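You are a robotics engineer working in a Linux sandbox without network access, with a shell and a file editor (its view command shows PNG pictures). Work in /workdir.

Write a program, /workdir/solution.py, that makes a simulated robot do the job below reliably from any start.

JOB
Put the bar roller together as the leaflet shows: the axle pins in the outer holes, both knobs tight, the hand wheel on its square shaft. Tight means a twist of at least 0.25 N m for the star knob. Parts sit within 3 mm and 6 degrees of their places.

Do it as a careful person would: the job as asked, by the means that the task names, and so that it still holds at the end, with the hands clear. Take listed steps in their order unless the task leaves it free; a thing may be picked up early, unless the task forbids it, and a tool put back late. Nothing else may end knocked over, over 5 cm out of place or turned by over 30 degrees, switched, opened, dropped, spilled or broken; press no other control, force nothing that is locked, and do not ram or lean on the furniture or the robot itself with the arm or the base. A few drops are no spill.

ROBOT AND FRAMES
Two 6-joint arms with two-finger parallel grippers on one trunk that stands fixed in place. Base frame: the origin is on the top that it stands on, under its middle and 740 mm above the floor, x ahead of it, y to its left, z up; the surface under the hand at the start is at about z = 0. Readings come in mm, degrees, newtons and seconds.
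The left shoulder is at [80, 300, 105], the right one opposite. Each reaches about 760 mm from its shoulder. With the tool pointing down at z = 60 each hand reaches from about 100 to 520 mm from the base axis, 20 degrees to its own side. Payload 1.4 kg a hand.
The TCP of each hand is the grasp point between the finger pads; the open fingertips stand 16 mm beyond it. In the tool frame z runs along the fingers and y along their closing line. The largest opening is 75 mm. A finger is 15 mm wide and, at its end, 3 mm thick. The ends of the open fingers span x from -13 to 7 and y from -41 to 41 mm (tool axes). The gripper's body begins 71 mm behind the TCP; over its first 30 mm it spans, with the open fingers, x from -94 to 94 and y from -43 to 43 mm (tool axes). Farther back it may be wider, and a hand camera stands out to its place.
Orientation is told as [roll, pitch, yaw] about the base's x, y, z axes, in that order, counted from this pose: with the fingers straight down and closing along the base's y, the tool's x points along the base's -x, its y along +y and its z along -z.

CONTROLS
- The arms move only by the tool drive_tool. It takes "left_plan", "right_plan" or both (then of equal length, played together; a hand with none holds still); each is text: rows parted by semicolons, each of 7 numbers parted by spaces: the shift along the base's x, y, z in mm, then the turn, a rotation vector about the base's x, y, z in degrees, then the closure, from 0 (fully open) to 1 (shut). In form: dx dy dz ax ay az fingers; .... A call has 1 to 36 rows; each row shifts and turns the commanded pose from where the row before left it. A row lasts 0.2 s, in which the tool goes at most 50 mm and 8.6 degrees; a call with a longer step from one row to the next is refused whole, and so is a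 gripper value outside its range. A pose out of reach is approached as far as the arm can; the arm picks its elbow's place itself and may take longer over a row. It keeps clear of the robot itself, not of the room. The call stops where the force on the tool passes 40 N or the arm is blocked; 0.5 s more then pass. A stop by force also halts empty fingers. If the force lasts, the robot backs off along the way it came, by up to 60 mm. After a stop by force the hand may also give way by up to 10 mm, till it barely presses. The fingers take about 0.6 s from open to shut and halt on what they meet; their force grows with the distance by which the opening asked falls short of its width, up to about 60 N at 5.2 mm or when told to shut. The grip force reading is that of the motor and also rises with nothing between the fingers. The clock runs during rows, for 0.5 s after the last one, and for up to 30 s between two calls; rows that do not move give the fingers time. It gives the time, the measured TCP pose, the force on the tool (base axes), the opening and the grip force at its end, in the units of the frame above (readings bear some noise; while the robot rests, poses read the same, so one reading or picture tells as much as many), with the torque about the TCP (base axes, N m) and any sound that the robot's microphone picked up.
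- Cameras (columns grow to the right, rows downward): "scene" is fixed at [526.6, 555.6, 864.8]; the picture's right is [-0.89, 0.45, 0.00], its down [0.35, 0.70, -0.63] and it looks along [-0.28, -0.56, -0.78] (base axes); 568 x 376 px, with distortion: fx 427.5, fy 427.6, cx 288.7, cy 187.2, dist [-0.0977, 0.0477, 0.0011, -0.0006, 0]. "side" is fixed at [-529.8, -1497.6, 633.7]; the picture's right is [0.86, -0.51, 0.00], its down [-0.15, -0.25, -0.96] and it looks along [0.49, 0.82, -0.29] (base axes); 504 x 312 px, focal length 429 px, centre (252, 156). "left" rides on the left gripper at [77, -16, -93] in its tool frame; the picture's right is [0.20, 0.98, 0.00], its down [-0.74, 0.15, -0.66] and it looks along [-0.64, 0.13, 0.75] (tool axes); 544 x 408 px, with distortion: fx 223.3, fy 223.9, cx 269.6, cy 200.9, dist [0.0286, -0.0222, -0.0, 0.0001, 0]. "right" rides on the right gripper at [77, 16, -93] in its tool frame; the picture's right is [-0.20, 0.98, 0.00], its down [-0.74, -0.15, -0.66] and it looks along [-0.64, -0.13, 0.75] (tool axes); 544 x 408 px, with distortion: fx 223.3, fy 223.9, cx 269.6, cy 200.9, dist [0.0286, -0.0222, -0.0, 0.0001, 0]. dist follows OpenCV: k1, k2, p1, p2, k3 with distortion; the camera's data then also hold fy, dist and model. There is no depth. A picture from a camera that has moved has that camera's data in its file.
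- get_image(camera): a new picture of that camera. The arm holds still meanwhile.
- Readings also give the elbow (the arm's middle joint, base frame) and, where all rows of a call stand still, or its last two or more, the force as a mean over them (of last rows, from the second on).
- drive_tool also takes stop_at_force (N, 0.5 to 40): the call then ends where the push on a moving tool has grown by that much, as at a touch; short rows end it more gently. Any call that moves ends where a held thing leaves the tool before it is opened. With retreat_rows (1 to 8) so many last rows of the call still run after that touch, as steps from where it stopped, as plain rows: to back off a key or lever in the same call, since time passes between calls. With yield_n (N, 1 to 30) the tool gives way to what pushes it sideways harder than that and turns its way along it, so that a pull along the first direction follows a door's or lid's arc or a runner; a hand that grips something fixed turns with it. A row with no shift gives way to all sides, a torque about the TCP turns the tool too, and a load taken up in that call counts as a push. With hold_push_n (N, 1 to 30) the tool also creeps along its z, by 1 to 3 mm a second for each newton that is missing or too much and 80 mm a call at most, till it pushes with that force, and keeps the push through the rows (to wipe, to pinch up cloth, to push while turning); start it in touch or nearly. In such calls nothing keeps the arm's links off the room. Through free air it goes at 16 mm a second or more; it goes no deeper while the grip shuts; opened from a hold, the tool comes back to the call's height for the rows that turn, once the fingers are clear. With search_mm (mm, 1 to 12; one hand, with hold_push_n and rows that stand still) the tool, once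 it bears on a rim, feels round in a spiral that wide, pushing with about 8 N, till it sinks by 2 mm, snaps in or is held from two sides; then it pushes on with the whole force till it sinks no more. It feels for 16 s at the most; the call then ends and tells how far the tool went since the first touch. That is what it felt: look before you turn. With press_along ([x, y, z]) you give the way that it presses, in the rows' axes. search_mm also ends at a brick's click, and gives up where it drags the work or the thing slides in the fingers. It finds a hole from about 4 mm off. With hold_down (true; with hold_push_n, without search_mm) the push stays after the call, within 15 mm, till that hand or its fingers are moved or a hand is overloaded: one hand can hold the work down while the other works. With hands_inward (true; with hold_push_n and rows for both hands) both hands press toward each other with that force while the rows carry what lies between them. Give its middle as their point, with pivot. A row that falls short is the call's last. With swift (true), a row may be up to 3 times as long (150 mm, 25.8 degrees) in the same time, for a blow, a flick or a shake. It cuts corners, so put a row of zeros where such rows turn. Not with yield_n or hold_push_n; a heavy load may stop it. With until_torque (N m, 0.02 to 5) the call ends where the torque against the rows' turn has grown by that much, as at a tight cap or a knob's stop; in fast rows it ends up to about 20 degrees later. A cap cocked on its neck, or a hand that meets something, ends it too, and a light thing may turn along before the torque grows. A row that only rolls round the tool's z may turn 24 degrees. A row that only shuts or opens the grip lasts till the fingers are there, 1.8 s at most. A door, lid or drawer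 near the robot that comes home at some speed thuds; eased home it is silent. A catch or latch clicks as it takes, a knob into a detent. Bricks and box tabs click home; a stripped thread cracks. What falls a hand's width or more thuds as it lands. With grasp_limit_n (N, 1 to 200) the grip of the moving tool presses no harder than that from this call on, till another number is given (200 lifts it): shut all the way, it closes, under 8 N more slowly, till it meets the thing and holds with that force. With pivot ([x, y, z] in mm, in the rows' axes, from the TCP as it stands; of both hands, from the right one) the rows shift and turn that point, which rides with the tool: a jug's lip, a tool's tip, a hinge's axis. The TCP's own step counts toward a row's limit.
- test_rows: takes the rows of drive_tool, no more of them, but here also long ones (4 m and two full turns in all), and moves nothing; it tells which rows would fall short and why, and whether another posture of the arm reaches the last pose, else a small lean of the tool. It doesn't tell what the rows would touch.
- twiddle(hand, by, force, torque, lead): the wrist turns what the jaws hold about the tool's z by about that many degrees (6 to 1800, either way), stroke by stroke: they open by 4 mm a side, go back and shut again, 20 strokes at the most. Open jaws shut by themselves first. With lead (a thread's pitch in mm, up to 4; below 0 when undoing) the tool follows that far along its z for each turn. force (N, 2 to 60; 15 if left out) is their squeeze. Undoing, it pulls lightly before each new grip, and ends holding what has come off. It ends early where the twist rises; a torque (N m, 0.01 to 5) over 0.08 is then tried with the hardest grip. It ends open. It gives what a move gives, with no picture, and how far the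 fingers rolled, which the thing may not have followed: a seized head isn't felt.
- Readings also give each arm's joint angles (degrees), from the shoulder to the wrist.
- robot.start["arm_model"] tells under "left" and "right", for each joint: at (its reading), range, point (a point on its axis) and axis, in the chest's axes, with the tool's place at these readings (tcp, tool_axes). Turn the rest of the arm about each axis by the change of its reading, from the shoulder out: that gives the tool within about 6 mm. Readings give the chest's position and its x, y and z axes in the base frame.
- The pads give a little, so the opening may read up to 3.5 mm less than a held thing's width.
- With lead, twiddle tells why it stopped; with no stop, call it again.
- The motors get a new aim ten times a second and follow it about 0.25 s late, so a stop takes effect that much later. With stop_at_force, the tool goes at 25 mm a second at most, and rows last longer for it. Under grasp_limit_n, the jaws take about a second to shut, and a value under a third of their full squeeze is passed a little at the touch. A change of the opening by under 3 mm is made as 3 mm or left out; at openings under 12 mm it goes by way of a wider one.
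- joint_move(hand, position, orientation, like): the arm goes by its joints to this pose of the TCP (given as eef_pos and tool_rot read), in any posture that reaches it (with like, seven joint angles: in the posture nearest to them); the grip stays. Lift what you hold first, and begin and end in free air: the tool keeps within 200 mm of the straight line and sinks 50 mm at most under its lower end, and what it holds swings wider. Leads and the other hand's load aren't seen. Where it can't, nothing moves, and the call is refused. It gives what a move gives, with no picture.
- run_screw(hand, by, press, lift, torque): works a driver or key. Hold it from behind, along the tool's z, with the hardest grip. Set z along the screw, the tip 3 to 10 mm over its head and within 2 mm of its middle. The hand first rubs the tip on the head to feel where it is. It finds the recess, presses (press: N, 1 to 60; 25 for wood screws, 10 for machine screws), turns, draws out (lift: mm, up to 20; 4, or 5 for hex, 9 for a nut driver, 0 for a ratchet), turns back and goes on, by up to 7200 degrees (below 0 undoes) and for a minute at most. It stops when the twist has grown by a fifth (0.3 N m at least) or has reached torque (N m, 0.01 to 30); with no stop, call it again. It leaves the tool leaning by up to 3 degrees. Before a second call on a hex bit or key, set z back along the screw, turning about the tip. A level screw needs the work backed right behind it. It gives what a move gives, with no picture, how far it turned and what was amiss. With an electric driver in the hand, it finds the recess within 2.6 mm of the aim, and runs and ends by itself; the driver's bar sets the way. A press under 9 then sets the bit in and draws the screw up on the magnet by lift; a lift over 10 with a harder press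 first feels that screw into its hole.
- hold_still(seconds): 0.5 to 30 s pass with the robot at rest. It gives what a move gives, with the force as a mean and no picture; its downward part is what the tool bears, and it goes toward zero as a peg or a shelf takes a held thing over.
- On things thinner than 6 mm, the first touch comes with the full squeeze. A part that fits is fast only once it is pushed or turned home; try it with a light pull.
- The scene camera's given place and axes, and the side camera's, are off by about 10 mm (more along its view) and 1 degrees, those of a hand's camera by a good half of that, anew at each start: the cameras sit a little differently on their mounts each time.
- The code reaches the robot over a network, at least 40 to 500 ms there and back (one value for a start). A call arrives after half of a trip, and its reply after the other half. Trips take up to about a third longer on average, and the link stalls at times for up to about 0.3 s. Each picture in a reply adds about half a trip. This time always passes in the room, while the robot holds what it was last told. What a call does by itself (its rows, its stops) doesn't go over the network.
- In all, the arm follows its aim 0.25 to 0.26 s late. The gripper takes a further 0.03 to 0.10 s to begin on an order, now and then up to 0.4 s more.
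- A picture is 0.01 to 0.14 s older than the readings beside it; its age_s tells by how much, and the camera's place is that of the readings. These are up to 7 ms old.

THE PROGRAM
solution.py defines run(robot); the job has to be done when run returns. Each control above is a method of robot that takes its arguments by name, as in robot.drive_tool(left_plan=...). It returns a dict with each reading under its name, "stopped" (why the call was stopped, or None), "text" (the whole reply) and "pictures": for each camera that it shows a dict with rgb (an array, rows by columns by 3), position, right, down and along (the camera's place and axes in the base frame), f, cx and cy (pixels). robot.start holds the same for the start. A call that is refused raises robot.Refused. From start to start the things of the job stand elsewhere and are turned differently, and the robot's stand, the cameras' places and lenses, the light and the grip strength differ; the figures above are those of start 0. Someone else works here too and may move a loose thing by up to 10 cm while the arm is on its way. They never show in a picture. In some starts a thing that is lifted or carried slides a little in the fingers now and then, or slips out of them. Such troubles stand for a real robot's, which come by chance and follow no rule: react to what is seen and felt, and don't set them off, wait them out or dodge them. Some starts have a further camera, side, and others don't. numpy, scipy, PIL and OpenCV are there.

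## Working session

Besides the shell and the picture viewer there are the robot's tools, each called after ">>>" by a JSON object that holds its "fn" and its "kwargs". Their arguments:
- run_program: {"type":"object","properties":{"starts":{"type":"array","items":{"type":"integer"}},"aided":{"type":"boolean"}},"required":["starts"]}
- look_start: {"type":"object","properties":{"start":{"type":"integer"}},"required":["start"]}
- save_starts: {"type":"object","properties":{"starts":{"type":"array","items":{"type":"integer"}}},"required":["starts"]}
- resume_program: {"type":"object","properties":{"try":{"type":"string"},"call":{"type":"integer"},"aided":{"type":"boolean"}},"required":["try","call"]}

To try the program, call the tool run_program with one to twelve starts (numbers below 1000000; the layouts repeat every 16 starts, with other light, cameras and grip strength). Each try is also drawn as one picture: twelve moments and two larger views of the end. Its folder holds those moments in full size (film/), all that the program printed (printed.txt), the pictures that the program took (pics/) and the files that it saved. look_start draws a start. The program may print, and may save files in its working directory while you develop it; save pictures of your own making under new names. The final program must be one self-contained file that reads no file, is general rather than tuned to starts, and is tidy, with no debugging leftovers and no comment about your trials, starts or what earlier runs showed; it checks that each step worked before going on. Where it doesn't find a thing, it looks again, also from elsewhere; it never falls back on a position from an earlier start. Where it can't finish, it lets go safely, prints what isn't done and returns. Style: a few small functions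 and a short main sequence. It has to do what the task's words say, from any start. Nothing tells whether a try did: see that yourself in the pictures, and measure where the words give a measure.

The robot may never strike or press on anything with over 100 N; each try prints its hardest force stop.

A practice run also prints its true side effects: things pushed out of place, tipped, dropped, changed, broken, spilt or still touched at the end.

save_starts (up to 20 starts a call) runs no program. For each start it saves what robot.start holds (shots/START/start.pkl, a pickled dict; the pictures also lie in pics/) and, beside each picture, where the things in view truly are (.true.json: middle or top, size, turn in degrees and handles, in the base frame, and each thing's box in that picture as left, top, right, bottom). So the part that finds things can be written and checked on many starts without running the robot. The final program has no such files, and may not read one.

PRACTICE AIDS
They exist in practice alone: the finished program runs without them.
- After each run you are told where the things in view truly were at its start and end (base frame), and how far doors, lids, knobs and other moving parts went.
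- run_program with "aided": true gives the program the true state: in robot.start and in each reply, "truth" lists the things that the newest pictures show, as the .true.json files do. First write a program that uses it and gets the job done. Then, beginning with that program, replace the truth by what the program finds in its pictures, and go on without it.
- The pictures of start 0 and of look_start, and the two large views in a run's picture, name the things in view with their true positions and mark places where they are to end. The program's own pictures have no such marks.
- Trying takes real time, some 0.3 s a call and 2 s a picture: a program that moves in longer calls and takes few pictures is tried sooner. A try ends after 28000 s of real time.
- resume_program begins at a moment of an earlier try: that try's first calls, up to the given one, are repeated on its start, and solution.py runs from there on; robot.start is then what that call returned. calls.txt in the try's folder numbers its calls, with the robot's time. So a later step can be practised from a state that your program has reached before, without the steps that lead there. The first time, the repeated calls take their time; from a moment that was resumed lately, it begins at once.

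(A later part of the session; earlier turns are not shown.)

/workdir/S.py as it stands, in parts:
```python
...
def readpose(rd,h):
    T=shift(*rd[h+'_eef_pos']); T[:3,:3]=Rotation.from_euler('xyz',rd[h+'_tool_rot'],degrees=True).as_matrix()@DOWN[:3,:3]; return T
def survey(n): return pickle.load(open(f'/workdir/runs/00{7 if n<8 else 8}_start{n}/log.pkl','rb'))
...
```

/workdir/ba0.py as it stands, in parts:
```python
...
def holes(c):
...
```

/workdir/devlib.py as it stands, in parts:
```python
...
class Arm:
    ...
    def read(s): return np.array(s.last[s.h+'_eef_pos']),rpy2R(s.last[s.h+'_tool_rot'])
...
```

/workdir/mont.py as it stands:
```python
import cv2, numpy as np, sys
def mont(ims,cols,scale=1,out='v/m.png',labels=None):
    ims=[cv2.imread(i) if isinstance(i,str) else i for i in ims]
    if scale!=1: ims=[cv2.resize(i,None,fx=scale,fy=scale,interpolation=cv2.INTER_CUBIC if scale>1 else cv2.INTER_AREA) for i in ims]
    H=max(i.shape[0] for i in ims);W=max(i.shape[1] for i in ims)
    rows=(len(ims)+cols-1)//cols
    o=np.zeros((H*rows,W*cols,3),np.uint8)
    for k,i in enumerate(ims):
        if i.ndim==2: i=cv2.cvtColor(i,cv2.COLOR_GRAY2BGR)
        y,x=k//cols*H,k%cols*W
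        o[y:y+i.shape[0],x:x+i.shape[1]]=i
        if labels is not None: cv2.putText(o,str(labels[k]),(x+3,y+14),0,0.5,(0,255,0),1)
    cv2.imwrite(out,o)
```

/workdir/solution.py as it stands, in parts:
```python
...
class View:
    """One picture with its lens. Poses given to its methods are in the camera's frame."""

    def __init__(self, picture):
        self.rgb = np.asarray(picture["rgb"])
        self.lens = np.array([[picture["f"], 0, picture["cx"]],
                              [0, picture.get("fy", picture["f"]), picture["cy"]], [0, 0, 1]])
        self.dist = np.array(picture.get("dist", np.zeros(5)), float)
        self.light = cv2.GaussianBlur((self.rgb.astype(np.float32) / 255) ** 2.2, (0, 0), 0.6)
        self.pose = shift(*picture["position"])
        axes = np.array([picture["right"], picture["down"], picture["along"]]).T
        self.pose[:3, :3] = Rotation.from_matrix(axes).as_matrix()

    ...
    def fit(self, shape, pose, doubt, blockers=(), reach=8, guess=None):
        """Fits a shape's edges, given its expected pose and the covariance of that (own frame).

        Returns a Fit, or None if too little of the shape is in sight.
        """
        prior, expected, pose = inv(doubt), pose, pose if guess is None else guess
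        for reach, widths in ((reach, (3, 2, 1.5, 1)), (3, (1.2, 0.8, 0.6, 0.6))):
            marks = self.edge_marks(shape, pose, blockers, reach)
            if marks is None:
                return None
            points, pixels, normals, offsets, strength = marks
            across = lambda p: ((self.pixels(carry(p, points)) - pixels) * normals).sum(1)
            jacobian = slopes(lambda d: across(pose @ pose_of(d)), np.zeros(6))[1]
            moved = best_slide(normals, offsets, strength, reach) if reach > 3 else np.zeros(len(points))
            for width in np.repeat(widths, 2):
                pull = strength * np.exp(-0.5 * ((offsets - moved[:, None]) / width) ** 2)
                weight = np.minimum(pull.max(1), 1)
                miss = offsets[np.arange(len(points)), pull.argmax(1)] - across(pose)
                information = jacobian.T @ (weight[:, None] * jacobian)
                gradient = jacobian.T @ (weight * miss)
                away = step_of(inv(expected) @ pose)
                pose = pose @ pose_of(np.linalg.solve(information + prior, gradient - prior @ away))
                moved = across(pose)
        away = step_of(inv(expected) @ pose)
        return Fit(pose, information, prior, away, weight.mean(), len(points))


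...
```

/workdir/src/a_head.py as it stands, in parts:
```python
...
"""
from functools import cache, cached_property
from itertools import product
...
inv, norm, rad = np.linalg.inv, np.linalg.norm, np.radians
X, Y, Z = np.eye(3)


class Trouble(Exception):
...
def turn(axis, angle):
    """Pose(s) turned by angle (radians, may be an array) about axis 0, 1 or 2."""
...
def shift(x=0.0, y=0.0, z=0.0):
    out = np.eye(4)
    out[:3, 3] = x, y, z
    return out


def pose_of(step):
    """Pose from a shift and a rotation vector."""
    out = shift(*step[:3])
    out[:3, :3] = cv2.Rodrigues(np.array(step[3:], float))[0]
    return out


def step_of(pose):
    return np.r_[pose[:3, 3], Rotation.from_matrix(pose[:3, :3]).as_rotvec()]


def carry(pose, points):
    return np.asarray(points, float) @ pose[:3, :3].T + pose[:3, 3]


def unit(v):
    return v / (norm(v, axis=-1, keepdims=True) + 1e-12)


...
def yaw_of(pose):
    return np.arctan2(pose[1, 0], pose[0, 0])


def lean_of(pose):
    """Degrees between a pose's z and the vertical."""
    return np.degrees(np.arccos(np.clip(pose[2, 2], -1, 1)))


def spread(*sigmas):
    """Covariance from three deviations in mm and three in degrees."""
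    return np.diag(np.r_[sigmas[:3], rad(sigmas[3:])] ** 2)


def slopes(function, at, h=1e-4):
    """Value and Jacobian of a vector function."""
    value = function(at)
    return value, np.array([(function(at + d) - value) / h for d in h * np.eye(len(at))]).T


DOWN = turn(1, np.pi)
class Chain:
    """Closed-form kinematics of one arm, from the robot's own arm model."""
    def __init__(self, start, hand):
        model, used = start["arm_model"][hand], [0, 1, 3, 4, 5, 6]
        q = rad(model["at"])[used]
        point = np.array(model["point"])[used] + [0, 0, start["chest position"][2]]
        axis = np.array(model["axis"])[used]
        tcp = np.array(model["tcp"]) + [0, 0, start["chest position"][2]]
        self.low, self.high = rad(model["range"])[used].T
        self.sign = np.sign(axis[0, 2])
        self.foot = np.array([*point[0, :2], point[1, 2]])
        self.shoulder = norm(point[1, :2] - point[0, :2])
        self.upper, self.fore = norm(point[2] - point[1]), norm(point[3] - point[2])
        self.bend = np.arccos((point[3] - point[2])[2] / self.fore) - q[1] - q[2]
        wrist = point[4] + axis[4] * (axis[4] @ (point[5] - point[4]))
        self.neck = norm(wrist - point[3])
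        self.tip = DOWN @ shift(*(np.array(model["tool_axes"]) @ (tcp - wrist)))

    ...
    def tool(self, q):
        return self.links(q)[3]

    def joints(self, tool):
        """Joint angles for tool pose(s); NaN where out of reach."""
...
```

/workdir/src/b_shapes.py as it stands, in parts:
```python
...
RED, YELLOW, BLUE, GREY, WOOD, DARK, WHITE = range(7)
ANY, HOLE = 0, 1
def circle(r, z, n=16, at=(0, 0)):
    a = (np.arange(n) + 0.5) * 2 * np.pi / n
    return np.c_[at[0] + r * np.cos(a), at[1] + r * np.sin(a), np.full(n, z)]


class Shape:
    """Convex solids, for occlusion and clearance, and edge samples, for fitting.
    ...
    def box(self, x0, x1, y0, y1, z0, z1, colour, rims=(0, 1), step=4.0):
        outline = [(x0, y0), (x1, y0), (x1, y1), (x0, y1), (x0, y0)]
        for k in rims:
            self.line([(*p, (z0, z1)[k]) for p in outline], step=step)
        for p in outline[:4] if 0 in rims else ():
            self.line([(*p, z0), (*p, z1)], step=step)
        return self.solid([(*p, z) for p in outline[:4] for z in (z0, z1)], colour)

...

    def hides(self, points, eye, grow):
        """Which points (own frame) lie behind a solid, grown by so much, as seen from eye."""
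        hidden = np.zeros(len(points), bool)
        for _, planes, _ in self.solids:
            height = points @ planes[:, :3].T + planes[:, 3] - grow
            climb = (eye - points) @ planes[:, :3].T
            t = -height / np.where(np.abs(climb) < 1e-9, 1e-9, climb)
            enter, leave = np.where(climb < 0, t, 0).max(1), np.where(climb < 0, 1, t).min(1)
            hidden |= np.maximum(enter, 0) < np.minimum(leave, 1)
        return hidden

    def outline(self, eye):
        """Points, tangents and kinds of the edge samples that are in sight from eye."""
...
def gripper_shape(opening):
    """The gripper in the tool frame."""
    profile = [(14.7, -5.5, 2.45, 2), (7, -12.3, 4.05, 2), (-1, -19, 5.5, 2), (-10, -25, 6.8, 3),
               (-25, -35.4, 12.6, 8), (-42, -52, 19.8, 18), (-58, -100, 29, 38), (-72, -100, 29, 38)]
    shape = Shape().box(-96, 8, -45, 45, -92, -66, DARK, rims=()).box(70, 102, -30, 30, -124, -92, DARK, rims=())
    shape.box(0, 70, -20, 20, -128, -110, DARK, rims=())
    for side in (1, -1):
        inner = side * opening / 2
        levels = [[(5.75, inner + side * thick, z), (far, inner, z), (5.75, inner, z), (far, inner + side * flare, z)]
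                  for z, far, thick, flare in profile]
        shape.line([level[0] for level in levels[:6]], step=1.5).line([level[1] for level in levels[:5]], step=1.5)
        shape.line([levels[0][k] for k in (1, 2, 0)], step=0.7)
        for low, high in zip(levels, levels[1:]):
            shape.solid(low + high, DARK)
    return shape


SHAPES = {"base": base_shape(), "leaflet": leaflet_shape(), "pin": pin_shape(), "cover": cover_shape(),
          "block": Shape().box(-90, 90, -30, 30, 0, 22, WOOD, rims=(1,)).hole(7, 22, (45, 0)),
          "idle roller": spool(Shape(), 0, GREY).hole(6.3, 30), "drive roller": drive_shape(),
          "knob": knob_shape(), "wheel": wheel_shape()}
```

```bash
cd /workdir; python - <<'E'
s=open('src/a_head.py').read()
s=s.replace("return np.r_[pose[:3, 3], Rotation.from_matrix(pose[:3, :3]).as_rotvec()]","return np.r_[pose[:3, 3], Rotation.from_matrix(pose[:3, :3]).as_rotvec()]")
s=s.replace("X, Y, Z = np.eye(3)\n","X, Y, Z = np.eye(3)\ndice = np.random.default_rng(0)\n")
open('src/a_head.py','w').write(s)
E
cat > src/c_view.py <<'E'

# ---------------------------------------------------------------- pictures

class View:
    """One picture with its lens. Poses given to its methods are in the camera's frame.

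    A blocker is a shape that may hide things, its pose, and the margin to leave round it.
    """

    def __init__(self, picture):
        self.rgb = np.asarray(picture["rgb"])
        self.size = np.array(self.rgb.shape[1::-1])
        self.focal = np.array([picture["f"], picture.get("fy", picture["f"])])
        self.middle = np.array([picture["cx"], picture["cy"]])
        self.dist = np.array(picture.get("dist", np.zeros(5)), float)
        self.told = shift(*picture["position"])
        axes = np.array([picture["right"], picture["down"], picture["along"]]).T
        self.told[:3, :3] = Rotation.from_matrix(axes).as_matrix()

    @cached_property
    def light(self):
        return cv2.GaussianBlur((self.rgb.astype(np.float32) / 255) ** 2.2, (0, 0), 0.6)

    @cached_property
    def grain(self):
        """Strength and doubled angle of the edge at each pixel, as a 2-vector."""
        tone = np.log(cv2.GaussianBlur(self.light, (0, 0), 0.8) + 0.01)
        tone = 2.5 * tone - 1.5 * tone.mean(2, keepdims=True)
        gy, gx = np.gradient(tone, axis=(0, 1))
        doubled = np.dstack([(gx * gx - gy * gy).mean(2), (2 * gx * gy).mean(2)])
        return doubled / ((gx * gx + gy * gy).mean(2, keepdims=True) + 0.06 ** 2)

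    def pixels(self, points):
        k1, k2, p1, p2, k3 = self.dist
        x, y = np.moveaxis(points[..., :2] / np.maximum(points[..., 2:], 1), -1, 0)
        r2 = np.minimum(x * x + y * y, 3)
        gain = 1 + r2 * (k1 + r2 * (k2 + r2 * k3))
        return np.stack([x * gain + 2 * p1 * x * y + p2 * r2, y * gain + 2 * p2 * x * y + p1 * r2], -1) \
            * self.focal + self.middle

    def inside(self, pixels, border=4):
        return ((pixels > border) & (pixels < self.size - 1 - border)).all(-1)

    def samples(self, shape, pose, blockers):
        """The shape's edge samples in sight: points, pixels, normals, and for holes which side is out."""
        points, tangents, kind = shape.outline(inv(pose)[:3, 3])
        spots = carry(pose, points)
        seen = self.inside(self.pixels(spots)) & (spots[:, 2] > 20)
        for other, place, grow in blockers:
            seen[seen] = ~other.hides(carry(inv(place), spots[seen]), inv(place)[:3, 3], grow)
        points, tangents, pixels = points[seen], tangents[seen], self.pixels(spots[seen])
        along = unit(self.pixels(carry(pose, points + 0.1 * tangents)) - pixels)
        normals = np.c_[along[:, 1], -along[:, 0]]
        outward = self.pixels(carry(pose, points + 0.1 * np.cross(tangents, Z))) - pixels
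        return points, pixels, normals, np.sign((outward * normals).sum(1)) * (kind[seen] == HOLE)

    def steps(self, pixels, normals, outward, reach):
        """Offsets and strengths of the steps in colour met along each normal."""
        s = np.arange(-reach - 3, reach + 3.1, 0.5)
        profile = 0
        for k in (-1, 0, 1):
            grid = (pixels + k * normals[:, ::-1] * [1, -1])[:, None] + s[:, None] * normals[:, None]
            profile = profile + lookup(self.light, grid, cv2.BORDER_REPLICATE) / 3
        slope = gaussian_filter1d(profile, 1.2, axis=1, order=1, mode="nearest")
        chroma = slope - slope.sum(2, keepdims=True) * profile / (profile.sum(2, keepdims=True) + 1e-4)
        step = np.where(outward[:, None], slope.mean(2) * outward[:, None],
                        np.hypot(slope.mean(2), 1.5 * norm(chroma, axis=2)))
        before, top, after = step[:, :-2], step[:, 1:-1], step[:, 2:]
        peak = (top > before) & (top >= after) & (np.abs(s[1:-1]) <= reach)
        offsets = s[1:-1] + 0.25 * (before - after) / np.minimum(before - 2 * top + after, -1e-9)
        contrast = top / (profile.mean(2)[:, 1:-1] + 0.004) ** 0.6
        return offsets, np.where(peak, np.clip((contrast - 0.008) / 0.03, 0, 1) + np.clip(contrast, 0, 0.3), 0)

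    def rough(self, points, normals, pose, doubt):
        """Of the poses that the doubt allows, the one that lays most samples along edges."""
        points, (nx, ny) = points[::len(points) // 100 + 1], normals[::len(points) // 100 + 1].T
        doubled = np.c_[nx * nx - ny * ny, 2 * nx * ny]
        moves = slopes(lambda d: self.pixels(carry(pose @ pose_of(d), points)).ravel(), np.zeros(6))[1]
        metric, prior = moves.T @ moves / len(points), inv(doubt)
        scatter = np.sqrt(np.trace(metric @ doubt))
        tries, scope = np.zeros((1, 6)), 2 * doubt
        for blur in (6, 4, 3, 2, 1.3):
            if blur > scatter:
                continue
            count = 1000 if len(tries) > 1 else int(np.clip(100 * scatter ** 2 / blur, 500, 8000))
            tries = np.r_[tries, tries[dice.integers(len(tries), size=count)]
                          + dice.normal(size=(count, 6)) @ np.linalg.cholesky(scope).T]
            turned = points @ Rotation.from_rotvec(tries[:, 3:]).as_matrix().transpose(0, 2, 1)
            grain = lookup(cv2.GaussianBlur(self.grain, (0, 0), blur) * np.hypot(1, blur / 1.5),
                           self.pixels(carry(pose, turned + tries[:, None, :3])))
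            score = (grain * doubled).sum(2).mean(1) - 0.006 * ((tries @ prior) * tries).sum(1)
            tries, scope = tries[np.argsort(-score)[:25]], inv(prior + metric / (0.7 * blur) ** 2)
        return pose @ pose_of(tries[0])

    def fit(self, shape, expected, doubt, blockers=()):
        """Fits a shape's edges, given its expected pose and the covariance of that (own frame).

        Returns a Fit, or None if too little of the shape is in sight.
        """
        prior, pose = inv(doubt), expected
        for reach, widths in ((0, ()), (5, (2.5, 1.8, 1.3, 1)), (3, (1.2, 0.8, 0.6, 0.6))):
            points, pixels, normals, outward = self.samples(shape, pose, blockers)
            if len(points) < 12:
                return None
            if not reach:
                pose = self.rough(points, normals, pose, doubt)
                continue
            offsets, strength = self.steps(pixels, normals, outward, reach)
            across = lambda p: ((self.pixels(carry(p, points)) - pixels) * normals).sum(1)
            jacobian = slopes(lambda d: across(pose @ pose_of(d)), np.zeros(6))[1]
            for width in np.repeat(widths, 2):
                miss = offsets - across(pose)[:, None]
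                pull = strength * np.exp(-0.5 * (miss / width) ** 2)
                weight, miss = np.minimum(pull.max(1), 1), miss[np.arange(len(points)), pull.argmax(1)]
                information = jacobian.T @ (weight[:, None] * jacobian)
                gradient = jacobian.T @ (weight * miss) - prior @ step_of(inv(expected) @ pose)
                pose = pose @ pose_of(np.linalg.solve(information + prior, gradient))
        away = step_of(inv(expected) @ pose)
        return Fit(pose, information, prior @ away, np.sqrt(away @ prior @ away), weight.mean(), len(points))


# A fitted pose, the picture's information on it and pull away from the expected pose, how many
# deviations lie between the two, the share of edge samples that agree, and their number.
Fit = namedtuple("Fit", "pose information pull surprise support count")


def lookup(image, pixels, border=cv2.BORDER_CONSTANT):
    return cv2.remap(image, np.clip(pixels, -99, 9999).astype(np.float32), None, cv2.INTER_LINEAR, borderMode=border)

E
sed -i 's/^from functools import cache, cached_property/from collections import namedtuple\nfrom functools import cache, cached_property/' src/a_head.py
cat > src/d_belief.py <<'E'

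# ---------------------------------------------------------------- what is known

FIT_ERROR = spread(0.12, 0.12, 0.12, 0.06, 0.06, 0.06)


class Belief:
    """The arms' errors and the things' poses as one Gaussian, in blocks of six numbers."""

    def __init__(self):
        self.mean, self.cov = np.zeros(0), np.zeros((0, 0))

    def block(self, doubt):
        self.mean, self.cov = np.r_[self.mean, np.zeros(6)], block_diag(self.cov, doubt)
        return slice(len(self.mean) - 6, len(self.mean))

    def fade(self, block, keep, doubt):
        """Keeps only a share of what is known of a block."""
        self.mean[block] *= keep
        self.cov[block] *= keep
        self.cov[:, block] *= keep
        self.cov[block, block] += (1 - keep ** 2) * doubt

    def doubt(self, pose):
        """Covariance of a pose that is a function of the state, in its own frame."""
        back = inv(pose(self.mean))
        jacobian = slopes(lambda x: step_of(back @ pose(x)), self.mean)[1]
        return jacobian @ self.cov @ jacobian.T + FIT_ERROR

    def learn(self, pose, fit):
        """Takes in a fit of a pose that is a function of the state (iterated Kalman update)."""
        back, state = inv(fit.pose), self.mean
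        for _ in range(2):
            miss, jacobian = slopes(lambda x: step_of(back @ pose(x)), state)
            doubt = jacobian @ self.cov @ jacobian.T + FIT_ERROR
            gain = self.cov @ jacobian.T @ inv(np.eye(6) + fit.information @ doubt)
            state = self.mean + gain @ (fit.pull - fit.information @ (miss + jacobian @ (self.mean - state)))
        cov = self.cov - gain @ fit.information @ jacobian @ self.cov
        self.mean, self.cov = state, (cov + cov.T) / 2


class Thing:
    """A thing whose pose is known relative to the table, to another thing or to a hand."""

    def __init__(self, belief, kind):
        self.belief, self.kind, self.shape = belief, kind, SHAPES.get(kind)
        self.block, self.anchor, self.parent = belief.block(np.zeros((6, 6))), None, None

    def put(self, anchor, doubt, parent=None):
        self.anchor, self.parent = anchor, parent
        self.belief.fade(self.block, 0, doubt)

    def pose(self, state=None):
        state = self.belief.mean if state is None else state
        own = self.anchor @ pose_of(state[self.block])
        return self.parent.pose(state) @ own if self.parent else own

E
cat >> S.py <<'E'
def show(view,items,scale=3,pad=25,crop=True,gam=1):
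    im=cv2.resize(view.rgb[:,:,::-1],None,fx=scale,fy=scale,interpolation=cv2.INTER_CUBIC); allq=[]
    if gam!=1: im=(255*(im/255.)**gam).astype(np.uint8)
    for k,it in enumerate(items):
        m=view.samples(it[0],it[1],it[2] if len(it)>2 else ())[1]
        if not len(m): continue
        allq.append(m)
        for u in m: cv2.circle(im,tuple(np.int32(np.rint((u+.5)*scale-.5))),1 if scale>2 else 0,[(0,255,0),(255,0,255),(0,255,255),(255,255,0)][k%4],-1)
    if crop and allq:
        q=np.vstack(allq); lo=np.clip(q.min(0)*scale-pad,0,None).astype(int); hi=(q.max(0)*scale+pad).astype(int); im=im[lo[1]:hi[1],lo[0]:hi[0]]
    return im
D6=np.array([1,1,1,57.3,57.3,57.3])
E
cat > t6.py <<'E'
from S import *
import time
G=gripper_shape(75)
ims=[]
for n in range(16):
    s,L=survey(n)
    for h in('left','right'):
        M=inv(readpose(s,h))@View(s['pictures'][h]).told; res=[]; t=time.time()
        for l in [l for l in L if l['h']==h][:5]:
            v=View(l['pic']); f=v.fit(G,inv(M),spread(4,4,4,.5,.5,.5)); res.append([*step_of(inv(M)@inv(f.pose))*D6,f.support])
        r=np.array(res); print(n,h[0],np.median(r,0),'| dev',np.abs(r-np.median(r,0)).max(0)[:6].round(1),'%.2fs'%((time.time()-t)/5))
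E
python t6.py
```

```text
Traceback (most recent call last):
  File "/workdir/t6.py", line 10, in <module>
    v=View(l['pic']); f=v.fit(G,inv(M),spread(4,4,4,.5,.5,.5)); res.append([*step_of(inv(M)@inv(f.pose))*D6,f.support])
                                                                                                ^^^^^^
AttributeError: 'NoneType' object has no attribute 'pose'
```

```bash
cd /workdir; python - <<'E'
s=open('src/b_shapes.py').read()
s=s.replace('''    shape = Shape().box(-96, 8, -45, 45, -92, -66, DARK, rims=()).box(70, 102, -30, 30, -124, -92, DARK, rims=())
    shape.box(0, 70, -20, 20, -128, -110, DARK, rims=())
''','''    shape = Shape().box(-96, 8, -45, 45, -92, -66, DARK, rims=())
''')
s=s.replace('''SHAPES = {''','''CAMERA = Shape().box(66, 106, -34, 34, -128, -88, DARK).box(0, 66, -16, 16, -128, -110, DARK)
SHAPES = {''')
open('src/b_shapes.py','w').write(s)
E
python t6.py
```

```text
0 l [-2.74  3.58 -7.34 -0.09  0.19 -0.13  0.71] | dev [0.6 0.3 0.3 0.2 0.2 0.1] 0.09s
0 r [ 0.91 -2.96  7.51  0.41 -0.11  0.09  0.83] | dev [0.6 0.2 0.1 0.1 0.2 0.1] 0.08s
1 l [ 3.24  0.16 -0.44 -0.27  0.6  -0.13  0.77] | dev [0.9 1.  0.6 0.4 0.3 0.3] 0.08s
1 r [-6.43 -4.   -2.68  0.17 -0.29  0.47  0.87] | dev [0.6 0.7 0.2 0.3 0.2 0. ] 0.08s
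2 l [-0.93  0.43  2.55 -0.56  0.45  0.15  0.78] | dev [1.  0.1 0.2 0.1 0.4 0.1] 0.07s
2 r [ 3.99  1.66  5.9  -0.28 -0.48 -0.48  0.84] | dev [0.5 0.2 0.2 0.2 0.2 0.1] 0.08s
3 l [ 3.46  4.18 -2.16 -0.    0.39  0.09  0.79] | dev [0.5 0.9 0.2 0.4 0.2 0.2] 0.07s
3 r [ 0.92  6.99  3.39 -0.15 -0.32 -0.25  0.75] | dev [0.6 1.  0.1 0.7 0.2 0.1] 0.08s
4 l [-0.21  0.23 -1.11  0.    0.49 -0.65  0.81] | dev [0.4 0.5 0.4 0.3 0.1 0.2] 0.08s
4 r [-2.9   7.01 11.03  0.38 -0.1   0.3   0.82] | dev [0.7 0.4 0.1 0.3 0.3 0.1] 0.08s
5 l [-0.47  0.68  6.96  0.07  0.1  -0.46  0.81] | dev [0.7 0.3 0.1 0.1 0.3 0.2] 0.07s
5 r [ 2.27  5.42  0.47 -0.03 -0.09  0.23  0.82] | dev [0.5 0.2 0.1 0.2 0.2 0.1] 0.08s
6 l [10.03  3.41  8.84 -0.18  0.09  0.34  0.85] | dev [0.7 0.2 0.2 0.3 0.3 0.2] 0.08s
6 r [ 3.71 -3.87  5.88  0.06 -0.42 -0.36  0.74] | dev [0.5 0.5 0.1 0.2 0.2 0.2] 0.08s
7 l [-10.93   5.21   0.97  -0.4    0.14   0.     0.75] | dev [0.7 0.6 0.7 0.4 0.2 0.2] 0.08s
7 r [ 0.68  4.39  0.54 -0.14 -0.21  0.66  0.72] | dev [0.7 0.9 0.2 0.4 0.3 0.3] 0.08s
8 l [-2.37 -5.05 -6.92 -0.11  0.56  0.05  0.86] | dev [0.6 0.2 0.3 0.2 0.3 0.2] 0.08s
8 r [ 3.71  5.45 -8.57 -0.04 -0.43  0.27  0.81] | dev [0.4 0.2 0.3 0.1 0.1 0. ] 0.08s
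9 l [ 0.59  3.13  2.58 -0.43  0.52  0.03  0.82] | dev [1.2 0.5 0.3 0.2 0.4 0.1] 0.08s
9 r [  8.33  -0.02 -10.18   0.    -0.1    0.41   0.83] | dev [0.4 1.3 1.1 0.4 0.2 0.2] 0.08s
10 l [3.08 2.54 3.18 0.15 0.44 0.15 0.9 ] | dev [0.6 0.5 0.3 0.2 0.2 0.1] 0.08s
10 r [ 1.47 -0.05  0.16 -0.59 -0.57 -0.12  0.83] | dev [0.4 0.3 0.2 0.1 0.1 0.3] 0.08s
11 l [ 3.08  1.25 -5.27 -0.12  0.7   0.71  0.83] | dev [0.7 0.6 0.3 0.3 0.3 0.1] 0.08s
11 r [ 1.19  1.31 -3.14  0.37 -0.37  0.07  0.8 ] | dev [0.3 0.4 0.4 0.3 0.1 0.2] 0.08s
12 l [ 2.1   0.54 -0.35 -0.02  0.5   0.11  0.76] | dev [1.2 0.8 0.6 0.3 0.5 0.3] 0.08s
12 r [-2.33 -7.68  7.39 -0.26 -0.61 -0.23  0.84] | dev [0.5 0.5 0.1 0.2 0.2 0.2] 0.08s
13 l [-1.15 -4.13  1.53  0.06  0.59  0.28  0.9 ] | dev [0.7 0.4 0.1 0.1 0.3 0.1] 0.08s
13 r [-0.95  3.   -1.47  0.46 -0.    0.91  0.85] | dev [0.2 0.2 0.2 0.1 0.  0.1] 0.08s
14 l [ 0.92 -1.11 -9.81 -0.14  0.45  0.13  0.65] | dev [0.4 0.6 0.4 0.3 0.2 0.1] 0.07s
14 r [ 2.51 -1.06  6.33  0.07 -0.12 -0.11  0.81] | dev [0.4 0.1 0.3 0.1 0.1 0. ] 0.08s
15 l [  0.98   2.36 -10.55  -0.47   0.82   0.15   0.64] | dev [0.6 0.8 1.  0.3 0.3 0.3] 0.07s
15 r [ 0.7   3.    1.09 -0.12  0.11  0.51  0.76] | dev [0.8 0.3 0.3 0.1 0.3 0.1] 0.07s
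```

```bash
cd /workdir; python - <<'E'
s=open('src/b_shapes.py').read()
s=s.replace('''    def hides(self''','''    def holds(self, points, grow, colour=None):
        """Which points (own frame) lie in a solid (of that colour), grown by so much."""
        return np.any([(points @ p[:, :3].T + p[:, 3]).max(-1) < grow
                       for _, p, c in self.solids if colour in (None, c)], 0)

    def hides(self''')
open('src/b_shapes.py','w').write(s)
s=open('src/c_view.py').read()
s=s.replace('''    def pixels(self, points):''','''    @cached_property
    def tone(self):
        """Log brightness, and the log ratios of red and of blue to green."""
        r, g, b = np.moveaxis(np.log(cv2.GaussianBlur(self.rgb.astype(np.float32), (0, 0), 1) + 4), 2, 0)
        return np.dstack([(r + g + b) / 3, r - g, b - g])

    def colours(self, table):
        """How much each pixel is of each colour, given the table's tone in this camera."""
        bright, red, blue = np.moveaxis(self.tone - table, 2, 0)
        over = lambda value, low, high: np.clip((value - low) / (high - low), 0, 1)
        grey = over(blue - red, 0.1, 0.2) * over(blue - red, 0.75, 0.55)
        dark = over(cv2.morphologyEx(bright, cv2.MORPH_BLACKHAT, np.ones((25, 25))), 0.3, 0.7)
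        return np.dstack([over(red + 0.4 * blue, 0.2, 0.4), over(-blue - red, 0.15, 0.35), over(blue - red, 0.5, 0.75),
                          grey, over(red - blue, 0.05, 0.15) * over(red - blue, 0.55, 0.4), dark,
                          over(blue - red, 0.05, 0.13)]).astype(np.float32)

    def shadow(self, blockers):
        """1 where the picture is free of the blockers, else 0."""
        free = np.ones(self.rgb.shape[:2], np.uint8)
        for shape, pose, _ in blockers:
            for corners, _, _ in shape.solids:
                spots = carry(pose, corners)
                if (spots[:, 2] > 5).sum() > 2:
                    cv2.fillConvexPoly(free, cv2.convexHull(self.pixels(spots[spots[:, 2] > 5]).astype(np.int32)), 0)
        return cv2.erode(free, np.ones((5, 5))).astype(np.float32)

    def pixels(self, points):''')
open('src/c_view.py','w').write(s)
E
cat > src/e_arm.py <<'E'

# ---------------------------------------------------------------- arms

PLAY = np.diag(rad([0.12, 0.12, 0.12, 0.15, 0.15, 0.12]) ** 2)


class Arm:
    """One arm: its readings, its calibration and its moves."""

    def __init__(self, robot, belief, hand):
        self.robot, self.belief, self.hand = robot, belief, hand
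        self.chain = Chain(robot.start, hand)
        self.error = belief.block(np.eye(6) * rad(1.5) ** 2)
        self.play = belief.block(PLAY)
        self.mount_error = belief.block(spread(5, 5, 5, 0.4, 0.4, 0.4))
        self.reply, self.table = robot.start, None
        self.q = self.aim = self.chain.joints(self.told())
        self.mount = inv(self.told()) @ View(robot.start["pictures"][hand]).told
        self.gripper = Thing(belief, "gripper")
        self.gripper.put(np.eye(4), np.zeros((6, 6)), self)
        self.gripper.shape = gripper_shape(75)

    def told(self):
        """The tool's pose as the robot last read it."""
        pose = shift(*self.reply[self.hand + "_eef_pos"])
        pose[:3, :3] = Rotation.from_euler("xyz", self.reply[self.hand + "_tool_rot"], degrees=True).as_matrix()
        return pose @ DOWN

    def pose(self, state=None, q=None):
        """The tool's true pose, now or at the joint readings q."""
        state = self.belief.mean if state is None else state
        return self.chain.tool((self.q if q is None else q) + state[self.error] + state[self.play])

    def lens(self, state=None):
        """The camera's true pose in the tool frame."""
        state = self.belief.mean if state is None else state
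        return self.mount @ pose_of(state[self.mount_error])

    def note(self, q):
        """Takes in new joint readings; the farther the arm went, the less its old play counts."""
        self.belief.fade(self.play, np.exp(-norm(q - self.q) / rad(25)), PLAY)
        self.q = q

E
cat > t7.py <<'E'
from S import *
import time
class R: pass
def setup(n):
    s,L=survey(n); r=R(); r.start=s; B=Belief(); A={h:Arm(r,B,h) for h in('left','right')}; V=[]
    for l in L:
        v=View(l['pic']); a=v.arm=A[l['h']]; v.q=a.chain.joints(v.told@inv(a.mount)); V.append(v)
    for a in A.values():
        t=[]
        for v in V:
            if v.arm is a:
                f=lambda x:inv(a.lens(x)); fit=v.fit(gripper_shape(75),f(B.mean),B.doubt(f))
                if fit.support>0.5 and len(t)<4: B.learn(f,fit)
                t.append(v.tone[10:130:4,::4].reshape(-1,3))
        t=np.concatenate(t); t=t[(t[:,1]-t[:,2]>0.1)&(t[:,1]-t[:,2]<0.6)]; a.table=np.median(t,0)
    return B,A,V
if __name__=='__main__':
    ims=[]
    for n,k in ((5,16),(14,7),(1,16),(15,6),(8,16),(2,14)):
        B,A,V=setup(n); v=V[k]; c=v.colours(v.arm.table)*v.shadow([(gripper_shape(75),inv(v.arm.lens()),2)])[...,None]
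        pal=np.array([(0,0,255),(0,255,255),(255,0,0),(130,130,130),(0,110,60),(160,0,160),(0,0,0)])
        ims+=[v.rgb[:300,:,::-1],np.clip(c@pal,0,255).astype(np.uint8)[:300]]
    mont(ims,4,scale=.85)
E
python t7.py
```

```text
(no output)
```

View /workdir/v/m.png

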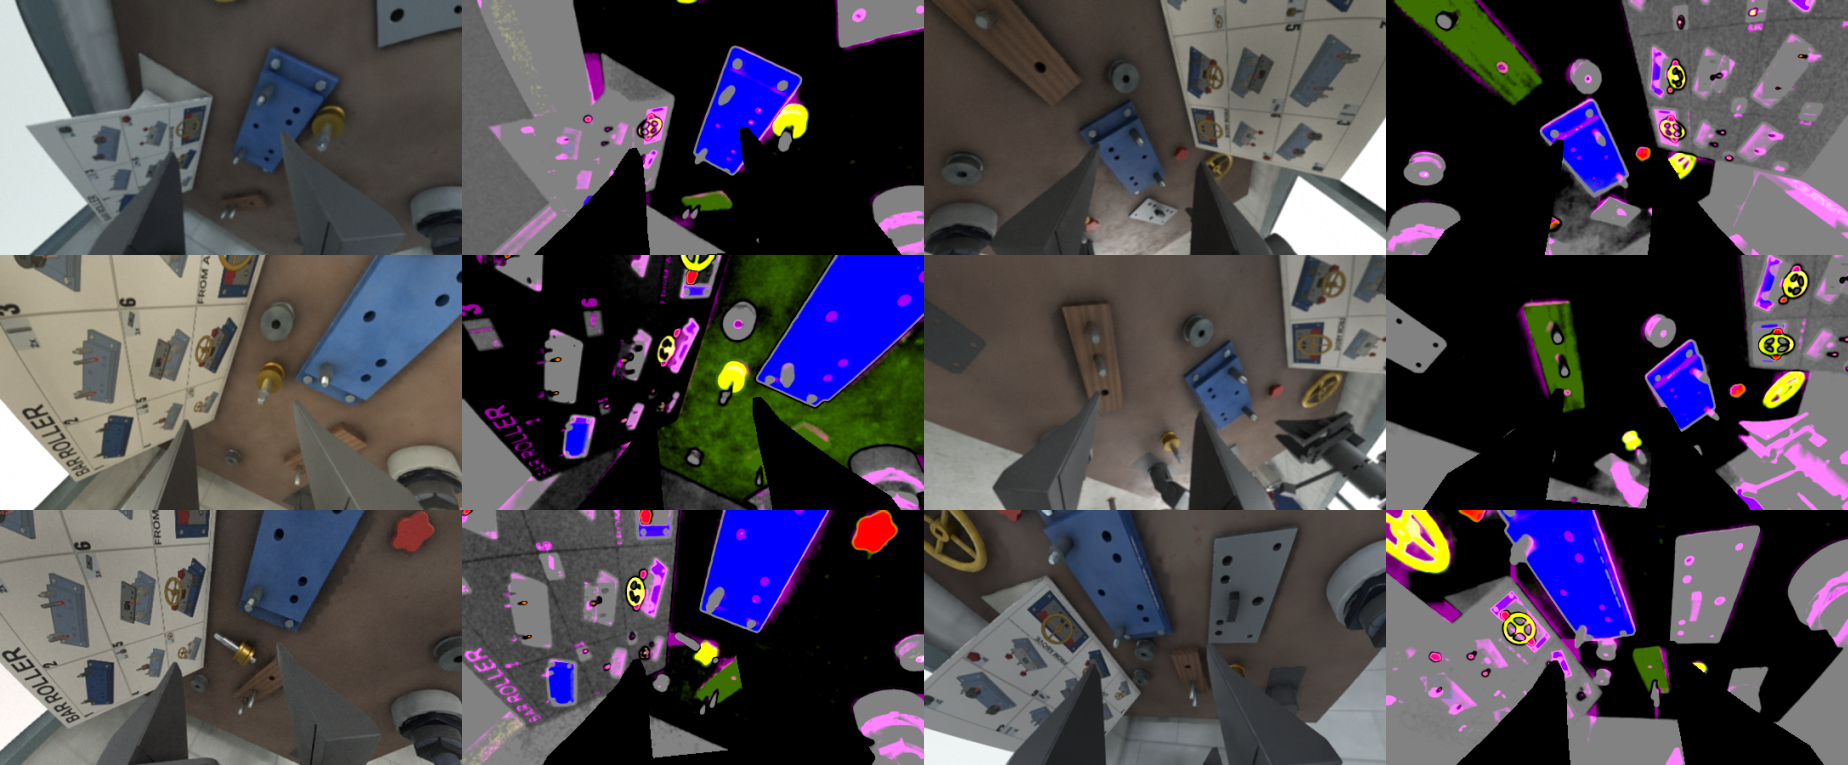

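```bash
cd /workdir; cat > src/f_find.py <<'E'

# ---------------------------------------------------------------- finding things

CELL = 2.5
GRID = np.stack(np.meshgrid(np.arange(-40, 720, CELL), np.arange(-660, 560, CELL), 0, indexing="ij"),
                -1)[:, :, 0].astype(np.float32)
ON_TABLE = spread(5, 5, 0.1, 0.1, 0.1, 5)
ON_SIDE = turn(1, np.pi / 2)

# For each kind, the ways it may rest: the pose, the period of its look in degrees of yaw,
# and the slices (height, colour) by which it is recognised.
RESTS = {
    "base": [(np.eye(4), 360, [(22, BLUE)])],
    "leaflet": [(np.eye(4), 360, [(8, WHITE), (100, WHITE)])],
    "block": [(np.eye(4), 360, [(18, WOOD)])],
    "cover": [(np.eye(4), 360, [(5, GREY)])],
    "wheel": [(np.eye(4), 90, [(20, YELLOW)])],
    "knob": [(np.eye(4), 72, [(18, RED)])],
    "idle roller": [(np.eye(4), 1, [(27, GREY)]), (shift(-15, 0, 22) @ ON_SIDE, 180, [(22, GREY)])],
    "drive roller": [(np.eye(4), 1, [(27, YELLOW), (70, GREY)]),
                     (shift(-30, 0, 22) @ ON_SIDE, 360, [(22, YELLOW), (22, GREY)])],
    "pin": [(shift(-34, 0, 6) @ ON_SIDE, 180, [(6, GREY)])],
}


def overhead(sights, z, colour):
    """A map of the level z: how much of that colour the pictures see at each place, and how well."""
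    total = weight = 0
    for view, back, colours, free in sights:
        spots = (GRID + np.float32([0, 0, z])) @ back[:3, :3].T + back[:3, 3]
        pixels, reach = view.pixels(spots), np.sqrt((spots * spots).sum(2))
        steep = np.clip((-back[:3, 2] @ back[:3, 3] - z) / reach - 0.3, 0, 1)
        seen = lookup(free, pixels) * steep * (300 / reach) ** 2 * (spots[..., 2] > 0.5 * reach)
        total, weight = total + seen * lookup(colours[colour], pixels), weight + seen
    return total / (weight + 0.02)


def stencil(shape, rest, z, colour):
    """Weights that sum a map to 1 where it shows the shape's slice, and to 0 where it is even."""
    size = int((np.abs(carry(rest, shape.skin)[:, :2]).max() * 1.15 + 15) / CELL)
    span = np.arange(-size, size + 1) * CELL
    points = carry(inv(rest), np.stack(np.meshgrid(span, span, z, indexing="ij"), -1)[:, :, 0])
    inner = shape.holds(points, 0.5, colour)
    outer = shape.holds(points, 12, colour) & ~shape.holds(points, 3)
    if colour == DARK:
        outer = inner = np.zeros_like(inner)
        for r, _, at in shape.holes:
            gap = norm(points[..., :2] - at, axis=2) - r
            inner, outer = inner | (gap < -1), outer | (np.abs(gap - 6) < 3)
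    return np.float32(inner / inner.sum() - outer / outer.sum())


def candidates(kind, sights, count):
    """The best few poses of a thing by its colours, best first, each with its score."""
    shape, found = SHAPES[kind], []
    for rest, period, slices in RESTS[kind]:
        if shape.holes and lean_of(rest) < 1:
            slices = slices + [(shape.holes[0][1], DARK)]
        pairs = [(overhead(sights, z, colour), stencil(shape, rest, z, colour)) for z, colour in slices]
        size = len(pairs[0][1])
        for yaw in range(0, period, 3 if size > 50 else 12):
            spin = cv2.getRotationMatrix2D((size // 2, size // 2), yaw, 1)
            score = np.mean([cv2.filter2D(level, -1, cv2.warpAffine(weights, spin, (size, size)))
                             for level, weights in pairs], 0)
            for _ in range(count):
                _, best, _, (j, i) = cv2.minMaxLoc(score)
                found.append((best, shift(*GRID[i, j]) @ turn(2, rad(yaw)) @ rest))
                cv2.circle(score, (j, i), 12, 0, -1)
    kept = []
    for score, pose in sorted(found, key=lambda f: -f[0]):
        if all(norm(step_of(inv(other) @ pose) * [1, 1, 1, 20, 20, 20]) > 30 for _, other in kept):
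            kept.append((score, pose))
    return kept[:count]

E
cat > t7.py <<'E'
from S import *
import time
class R: pass
def setup(n):
    s,L=survey(n); r=R(); r.start=s; B=Belief(); A={h:Arm(r,B,h) for h in('left','right')}; V=[]
    for l in L:
        v=View(l['pic']); a=v.arm=A[l['h']]; v.q=a.chain.joints(v.told@inv(a.mount)); V.append(v)
    for a in A.values():
        t=[]
        for v in V:
            if v.arm is a:
                f=lambda x:inv(a.lens(x)); fit=v.fit(gripper_shape(75),f(B.mean),B.doubt(f))
                if fit.support>0.5 and len(t)<4: B.learn(f,fit)
                px=v.pixels(carry(inv(v.told),GRID[48:170:4,90:420:4].reshape(-1,3))); px=np.int32(px[v.inside(px)&(px[:,1]<140)]); t.append(v.tone[px[:,1],px[:,0]])
        t=np.concatenate(t); a.table=np.median(t,0)
    return B,A,V
def cam(v): return v.arm.pose(q=v.q)@v.arm.lens()
def blk(v,known,skip=None): return [(gripper_shape(75),inv(v.arm.lens()),2)]+[(t.shape,inv(cam(v))@t.pose(),2) for t in known if t is not skip]
def sights(V,known): 
    for v in V:
        if not hasattr(v,'col'): v.col=list(np.ascontiguousarray(np.moveaxis(v.colours(v.arm.table),2,0)))
    return [(v,np.float32(inv(cam(v))),v.col,v.shadow(blk(v,known))) for v in V]
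def fmt(p): return '(%.0f,%.0f,%.0f°%s)'%(p[0,3],p[1,3],np.degrees(yaw_of(p)),' L' if lean_of(p)>45 else '')
def calibrate(B,A,V,base,verbose=False):
    out=[]
    todo=sorted(V,key=lambda v:-len(v.samples(base.shape,inv(cam(v))@base.pose(),blk(v,[]))[0])/norm(cam(v)[:3,3]-base.pose()[:3,3]))
    for rnd in range(2):
        left=[]
        for v in todo:
            v.arm.note(v.q); f=lambda x:inv(v.arm.pose(x)@v.arm.lens(x))@base.pose(x)
            fit=v.fit(base.shape,f(B.mean),B.doubt(f),blk(v,[]))
            if fit is None or fit.count<100: continue
            ok=fit.support>0.55 and fit.surprise<5
            out.append('%s%d:%.2f/%.1f%s'%(v.arm.hand[0],V.index(v),fit.support,fit.surprise,'' if ok else '!'))
            if ok: B.learn(f,fit)
            else: left.append(v)
        todo=left
    return ' '.join(out)
if __name__=='__main__':
    for n in range(16):
        t=time.time(); B,A,V=setup(n); c=candidates('base',sights(V,[]),3)
        print(n,[(round(s,2),fmt(p)) for s,p in c],'%.1fs'%(time.time()-t))
        base=Thing(B,'base'); base.put(c[0][1],spread(20,20,.3,.1,.1,5))
        print('  ',calibrate(B,A,V,base),fmt(base.pose()))
        pickle.dump((B,A,[v.q for v in V],base),open(f'v/cal{n}.pkl','wb')) if 0 else None
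E
python t7.py
```

```text
0 [(0.55, '(312,-72,0°)'), (0.43, '(365,-112,180°)'), (0.42, '(365,-32,180°)')] 2.0s
   r16:0.86/1.4 r14:0.78/1.8 l5:0.74/2.2 r13:0.85/2.2 l6:0.73/1.0 l4:0.76/2.5 l7:0.79/1.5 r15:0.83/1.8 r12:0.87/1.8 r11:0.85/2.2 r17:0.91/2.3 (314,-80,0°)
1 [(0.47, '(222,-188,0°)'), (0.44, '(275,-225,180°)'), (0.4, '(225,-148,0°)')] 1.9s
   r12:0.79/1.2 r17:0.79/2.2 r11:0.87/1.3 l7:0.82/2.0 r16:0.84/1.8 r15:0.86/1.4 l5:0.83/3.0 r10:0.88/1.6 r14:0.80/0.8 l6:0.98/1.1 l4:0.85/2.2 r13:0.91/0.4 l8:0.97/0.5 (210,-176,1°)
2 [(0.33, '(320,-88,3°)'), (0.3, '(368,-50,180°)'), (0.29, '(320,-118,6°)')] 1.9s
   r16:0.85/1.5 r14:0.75/3.7 l5:0.74/2.4 l6:0.75/1.7 l7:0.79/2.2 l4:0.79/3.5 r13:0.84/2.3 r15:0.79/1.5 r12:0.82/1.5 r11:0.84/3.0 r17:0.77/3.0 (309,-71,1°)
3 [(0.46, '(310,-138,0°)'), (0.4, '(360,-172,180°)'), (0.38, '(310,-168,-3°)')] 1.9s
   r12:0.77/2.0 l5:0.77/2.4 l7:0.85/1.2 l4:0.82/2.7 l6:0.81/2.0 r16:0.83/1.4 r13:0.80/1.7 r14:0.79/1.0 r15:0.80/0.4 r11:0.83/1.3 r17:0.80/1.9 r10:0.85/0.9 (321,-129,1°)
4 [(0.55, '(260,-175,3°)'), (0.46, '(312,-208,-177°)'), (0.44, '(258,-145,3°)')] 1.9s
   r12:0.86/2.0 l5:0.80/1.5 l7:0.75/2.4 r16:0.80/2.1 r17:0.81/2.4 l6:0.76/1.1 r11:0.83/2.0 r15:0.80/1.7 r14:0.80/1.1 r10:0.84/1.0 r13:0.79/1.2 l4:0.88/1.8 (268,-181,1°)
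5 [(0.44, '(315,25,0°)'), (0.4, '(368,62,180°)'), (0.33, '(312,55,0°)')] 1.9s
   l5:0.76/0.9 l7:0.82/1.8 r14:0.61/3.8 r15:0.67/1.1 l6:0.77/1.8 r16:0.70/2.2 l4:0.78/2.5 r13:0.69/1.5 l3:0.83/2.1 r12:0.72/1.2 l8:0.83/1.6 r17:0.61/0.7 (328,27,2°)
6 [(0.37, '(370,-38,180°)'), (0.32, '(320,-35,3°)'), (0.29, '(375,-128,177°)')] 1.8s
   r16:0.47/2.8! r14:0.36/2.5! l6:0.41/1.9! l5:0.43/2.1! r15:0.36/2.3! l7:0.53/1.7! r13:0.37/2.9! l4:0.41/2.2! r12:0.47/2.2! r17:0.53/3.4! r11:0.47/2.4! r16:0.47/2.8! r14:0.35/2.6! l6:0.41/1.9! l5:0.43/2.1! r15:0.36/2.3! l7:0.53/1.7! r13:0.37/2.9! l4:0.40/2.2! r12:0.47/2.2! r17:0.53/3.4! r11:0.46/2.4! (370,-38,180°)
7 [(0.42, '(368,60,180°)'), (0.4, '(315,22,0°)'), (0.38, '(365,0,180°)')] 1.9s
   l7:0.47/3.3! r14:0.42/2.1! l5:0.41/1.7! r15:0.48/2.2! r16:0.56/2.3 r13:0.40/3.1! l6:0.38/1.6! l4:0.27/3.6! l3:0.46/1.3! l8:0.72/1.2 r12:0.54/3.2! l7:0.46/1.8! r14:0.43/2.5! l5:0.41/1.5! r15:0.48/2.7! r13:0.39/3.1! l6:0.34/2.7! l4:0.35/1.9! l3:0.46/3.2! r12:0.54/3.2! (373,19,-179°)
8 [(0.33, '(368,-225,-177°)'), (0.31, '(330,-182,3°)'), (0.31, '(318,-220,0°)')] 1.9s
   r11:0.53/2.8! r17:0.40/4.0! r12:0.47/3.2! l5:0.44/2.3! r13:0.37/3.0! l7:0.57/2.5 r10:0.41/2.6! l6:0.45/2.7! r16:0.49/2.8! r9:0.74/2.5 l4:0.50/2.8! r14:0.37/2.6! r15:0.36/1.3! r11:0.53/2.3! r17:0.40/1.2! r12:0.47/2.4! l5:0.44/1.6! r13:0.36/2.4! r10:0.41/1.8! l6:0.44/2.6! r16:0.48/2.8! l4:0.50/2.8! r14:0.37/2.6! r15:0.36/1.3! (375,-184,-180°)
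9 [(0.29, '(305,-158,-3°)'), (0.29, '(358,-198,180°)'), (0.27, '(312,-198,15°)')] 1.9s
   r12:0.86/3.8 l5:0.76/1.7 l7:0.83/1.9 r17:0.85/3.4 r13:0.90/1.2 r16:0.87/2.2 l4:0.86/3.3 l6:0.75/2.6 r11:0.84/2.1 r14:0.85/1.8 r15:0.86/2.0 r10:0.83/1.0 r9:0.88/1.3 (313,-192,-1°)
10 [(0.28, '(360,-42,180°)'), (0.27, '(315,-42,12°)'), (0.25, '(358,-10,-177°)')] 2.0s
   r16:0.50/1.9! l6:0.51/2.3! l5:0.44/2.3! r14:0.42/1.9! r15:0.43/1.8! l7:0.55/2.7! l4:0.27/3.2! r13:0.38/2.5! r12:0.49/1.9! r17:0.61/2.2 r11:0.50/2.7! r16:0.49/3.9! l6:0.51/2.2! l5:0.44/2.6! r14:0.42/3.6! r15:0.49/3.0! l7:0.54/3.5! l4:0.31/0.9! r13:0.44/2.6! r12:0.48/3.0! r11:0.51/2.8! (355,-74,-177°)
11 [(0.35, '(310,-92,0°)'), (0.31, '(358,-120,180°)'), (0.31, '(360,-52,180°)')] 2.0s
   r16:0.85/1.8 r14:0.85/1.9 l5:0.79/2.1 r13:0.89/2.4 l4:0.81/2.1 l6:0.75/1.1 l7:0.83/1.7 r12:0.89/1.6 r15:0.86/1.2 r11:0.89/2.4 r17:0.89/2.1 (320,-73,2°)
12 [(0.34, '(368,-38,180°)'), (0.32, '(315,-38,6°)'), (0.31, '(372,-118,-174°)')] 2.0s
   r16:0.49/2.2! r14:0.29/2.4! l6:0.39/2.0! r15:0.34/4.4! l5:0.38/2.9! l7:0.51/2.2! r13:0.31/3.6! l4:0.40/2.2! r12:0.50/2.1! r17:0.61/2.0 r11:0.45/2.0! r16:0.46/3.6! r14:0.39/3.3! l6:0.39/1.7! r15:0.41/3.2! l5:0.43/1.6! l7:0.51/1.7! r13:0.42/2.6! l4:0.40/1.6! r12:0.48/2.6! r11:0.45/2.0! (365,-67,-180°)
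13 [(0.52, '(322,-175,0°)'), (0.49, '(372,-215,180°)'), (0.43, '(372,-132,180°)')] 2.0s
   r12:0.82/0.7 r13:0.89/1.4 l7:0.87/1.8 l5:0.80/0.9 l4:0.88/4.1 l6:0.87/3.4 r11:0.86/2.1 r16:0.87/1.6 r17:0.79/1.6 r14:0.85/0.7 r15:0.82/0.8 r10:0.80/0.9 r9:0.81/0.8 (310,-180,-0°)
14 [(0.48, '(312,-80,0°)'), (0.39, '(362,-18,180°)'), (0.39, '(362,-118,180°)')] 2.1s
   r16:0.84/1.5 r14:0.74/1.6 l5:0.74/2.6 l6:0.75/1.2 l4:0.74/3.3 r13:0.79/1.9 l7:0.79/1.3 r15:0.81/1.2 r12:0.81/2.0 r11:0.80/1.6 r17:0.77/2.3 (322,-83,-1°)
15 [(0.38, '(318,-190,-3°)'), (0.36, '(365,-225,-177°)'), (0.33, '(370,-150,177°)')] 2.1s
   r12:0.75/1.7 l7:0.83/1.3 r11:0.76/2.4 l5:0.76/1.0 r13:0.79/2.6 r17:0.72/1.4 l4:0.75/2.3 l6:0.78/1.2 r16:0.80/1.8 r14:0.77/0.9 r10:0.77/0.9 r9:0.77/0.4 r15:0.78/0.8 (315,-177,-0°)
```

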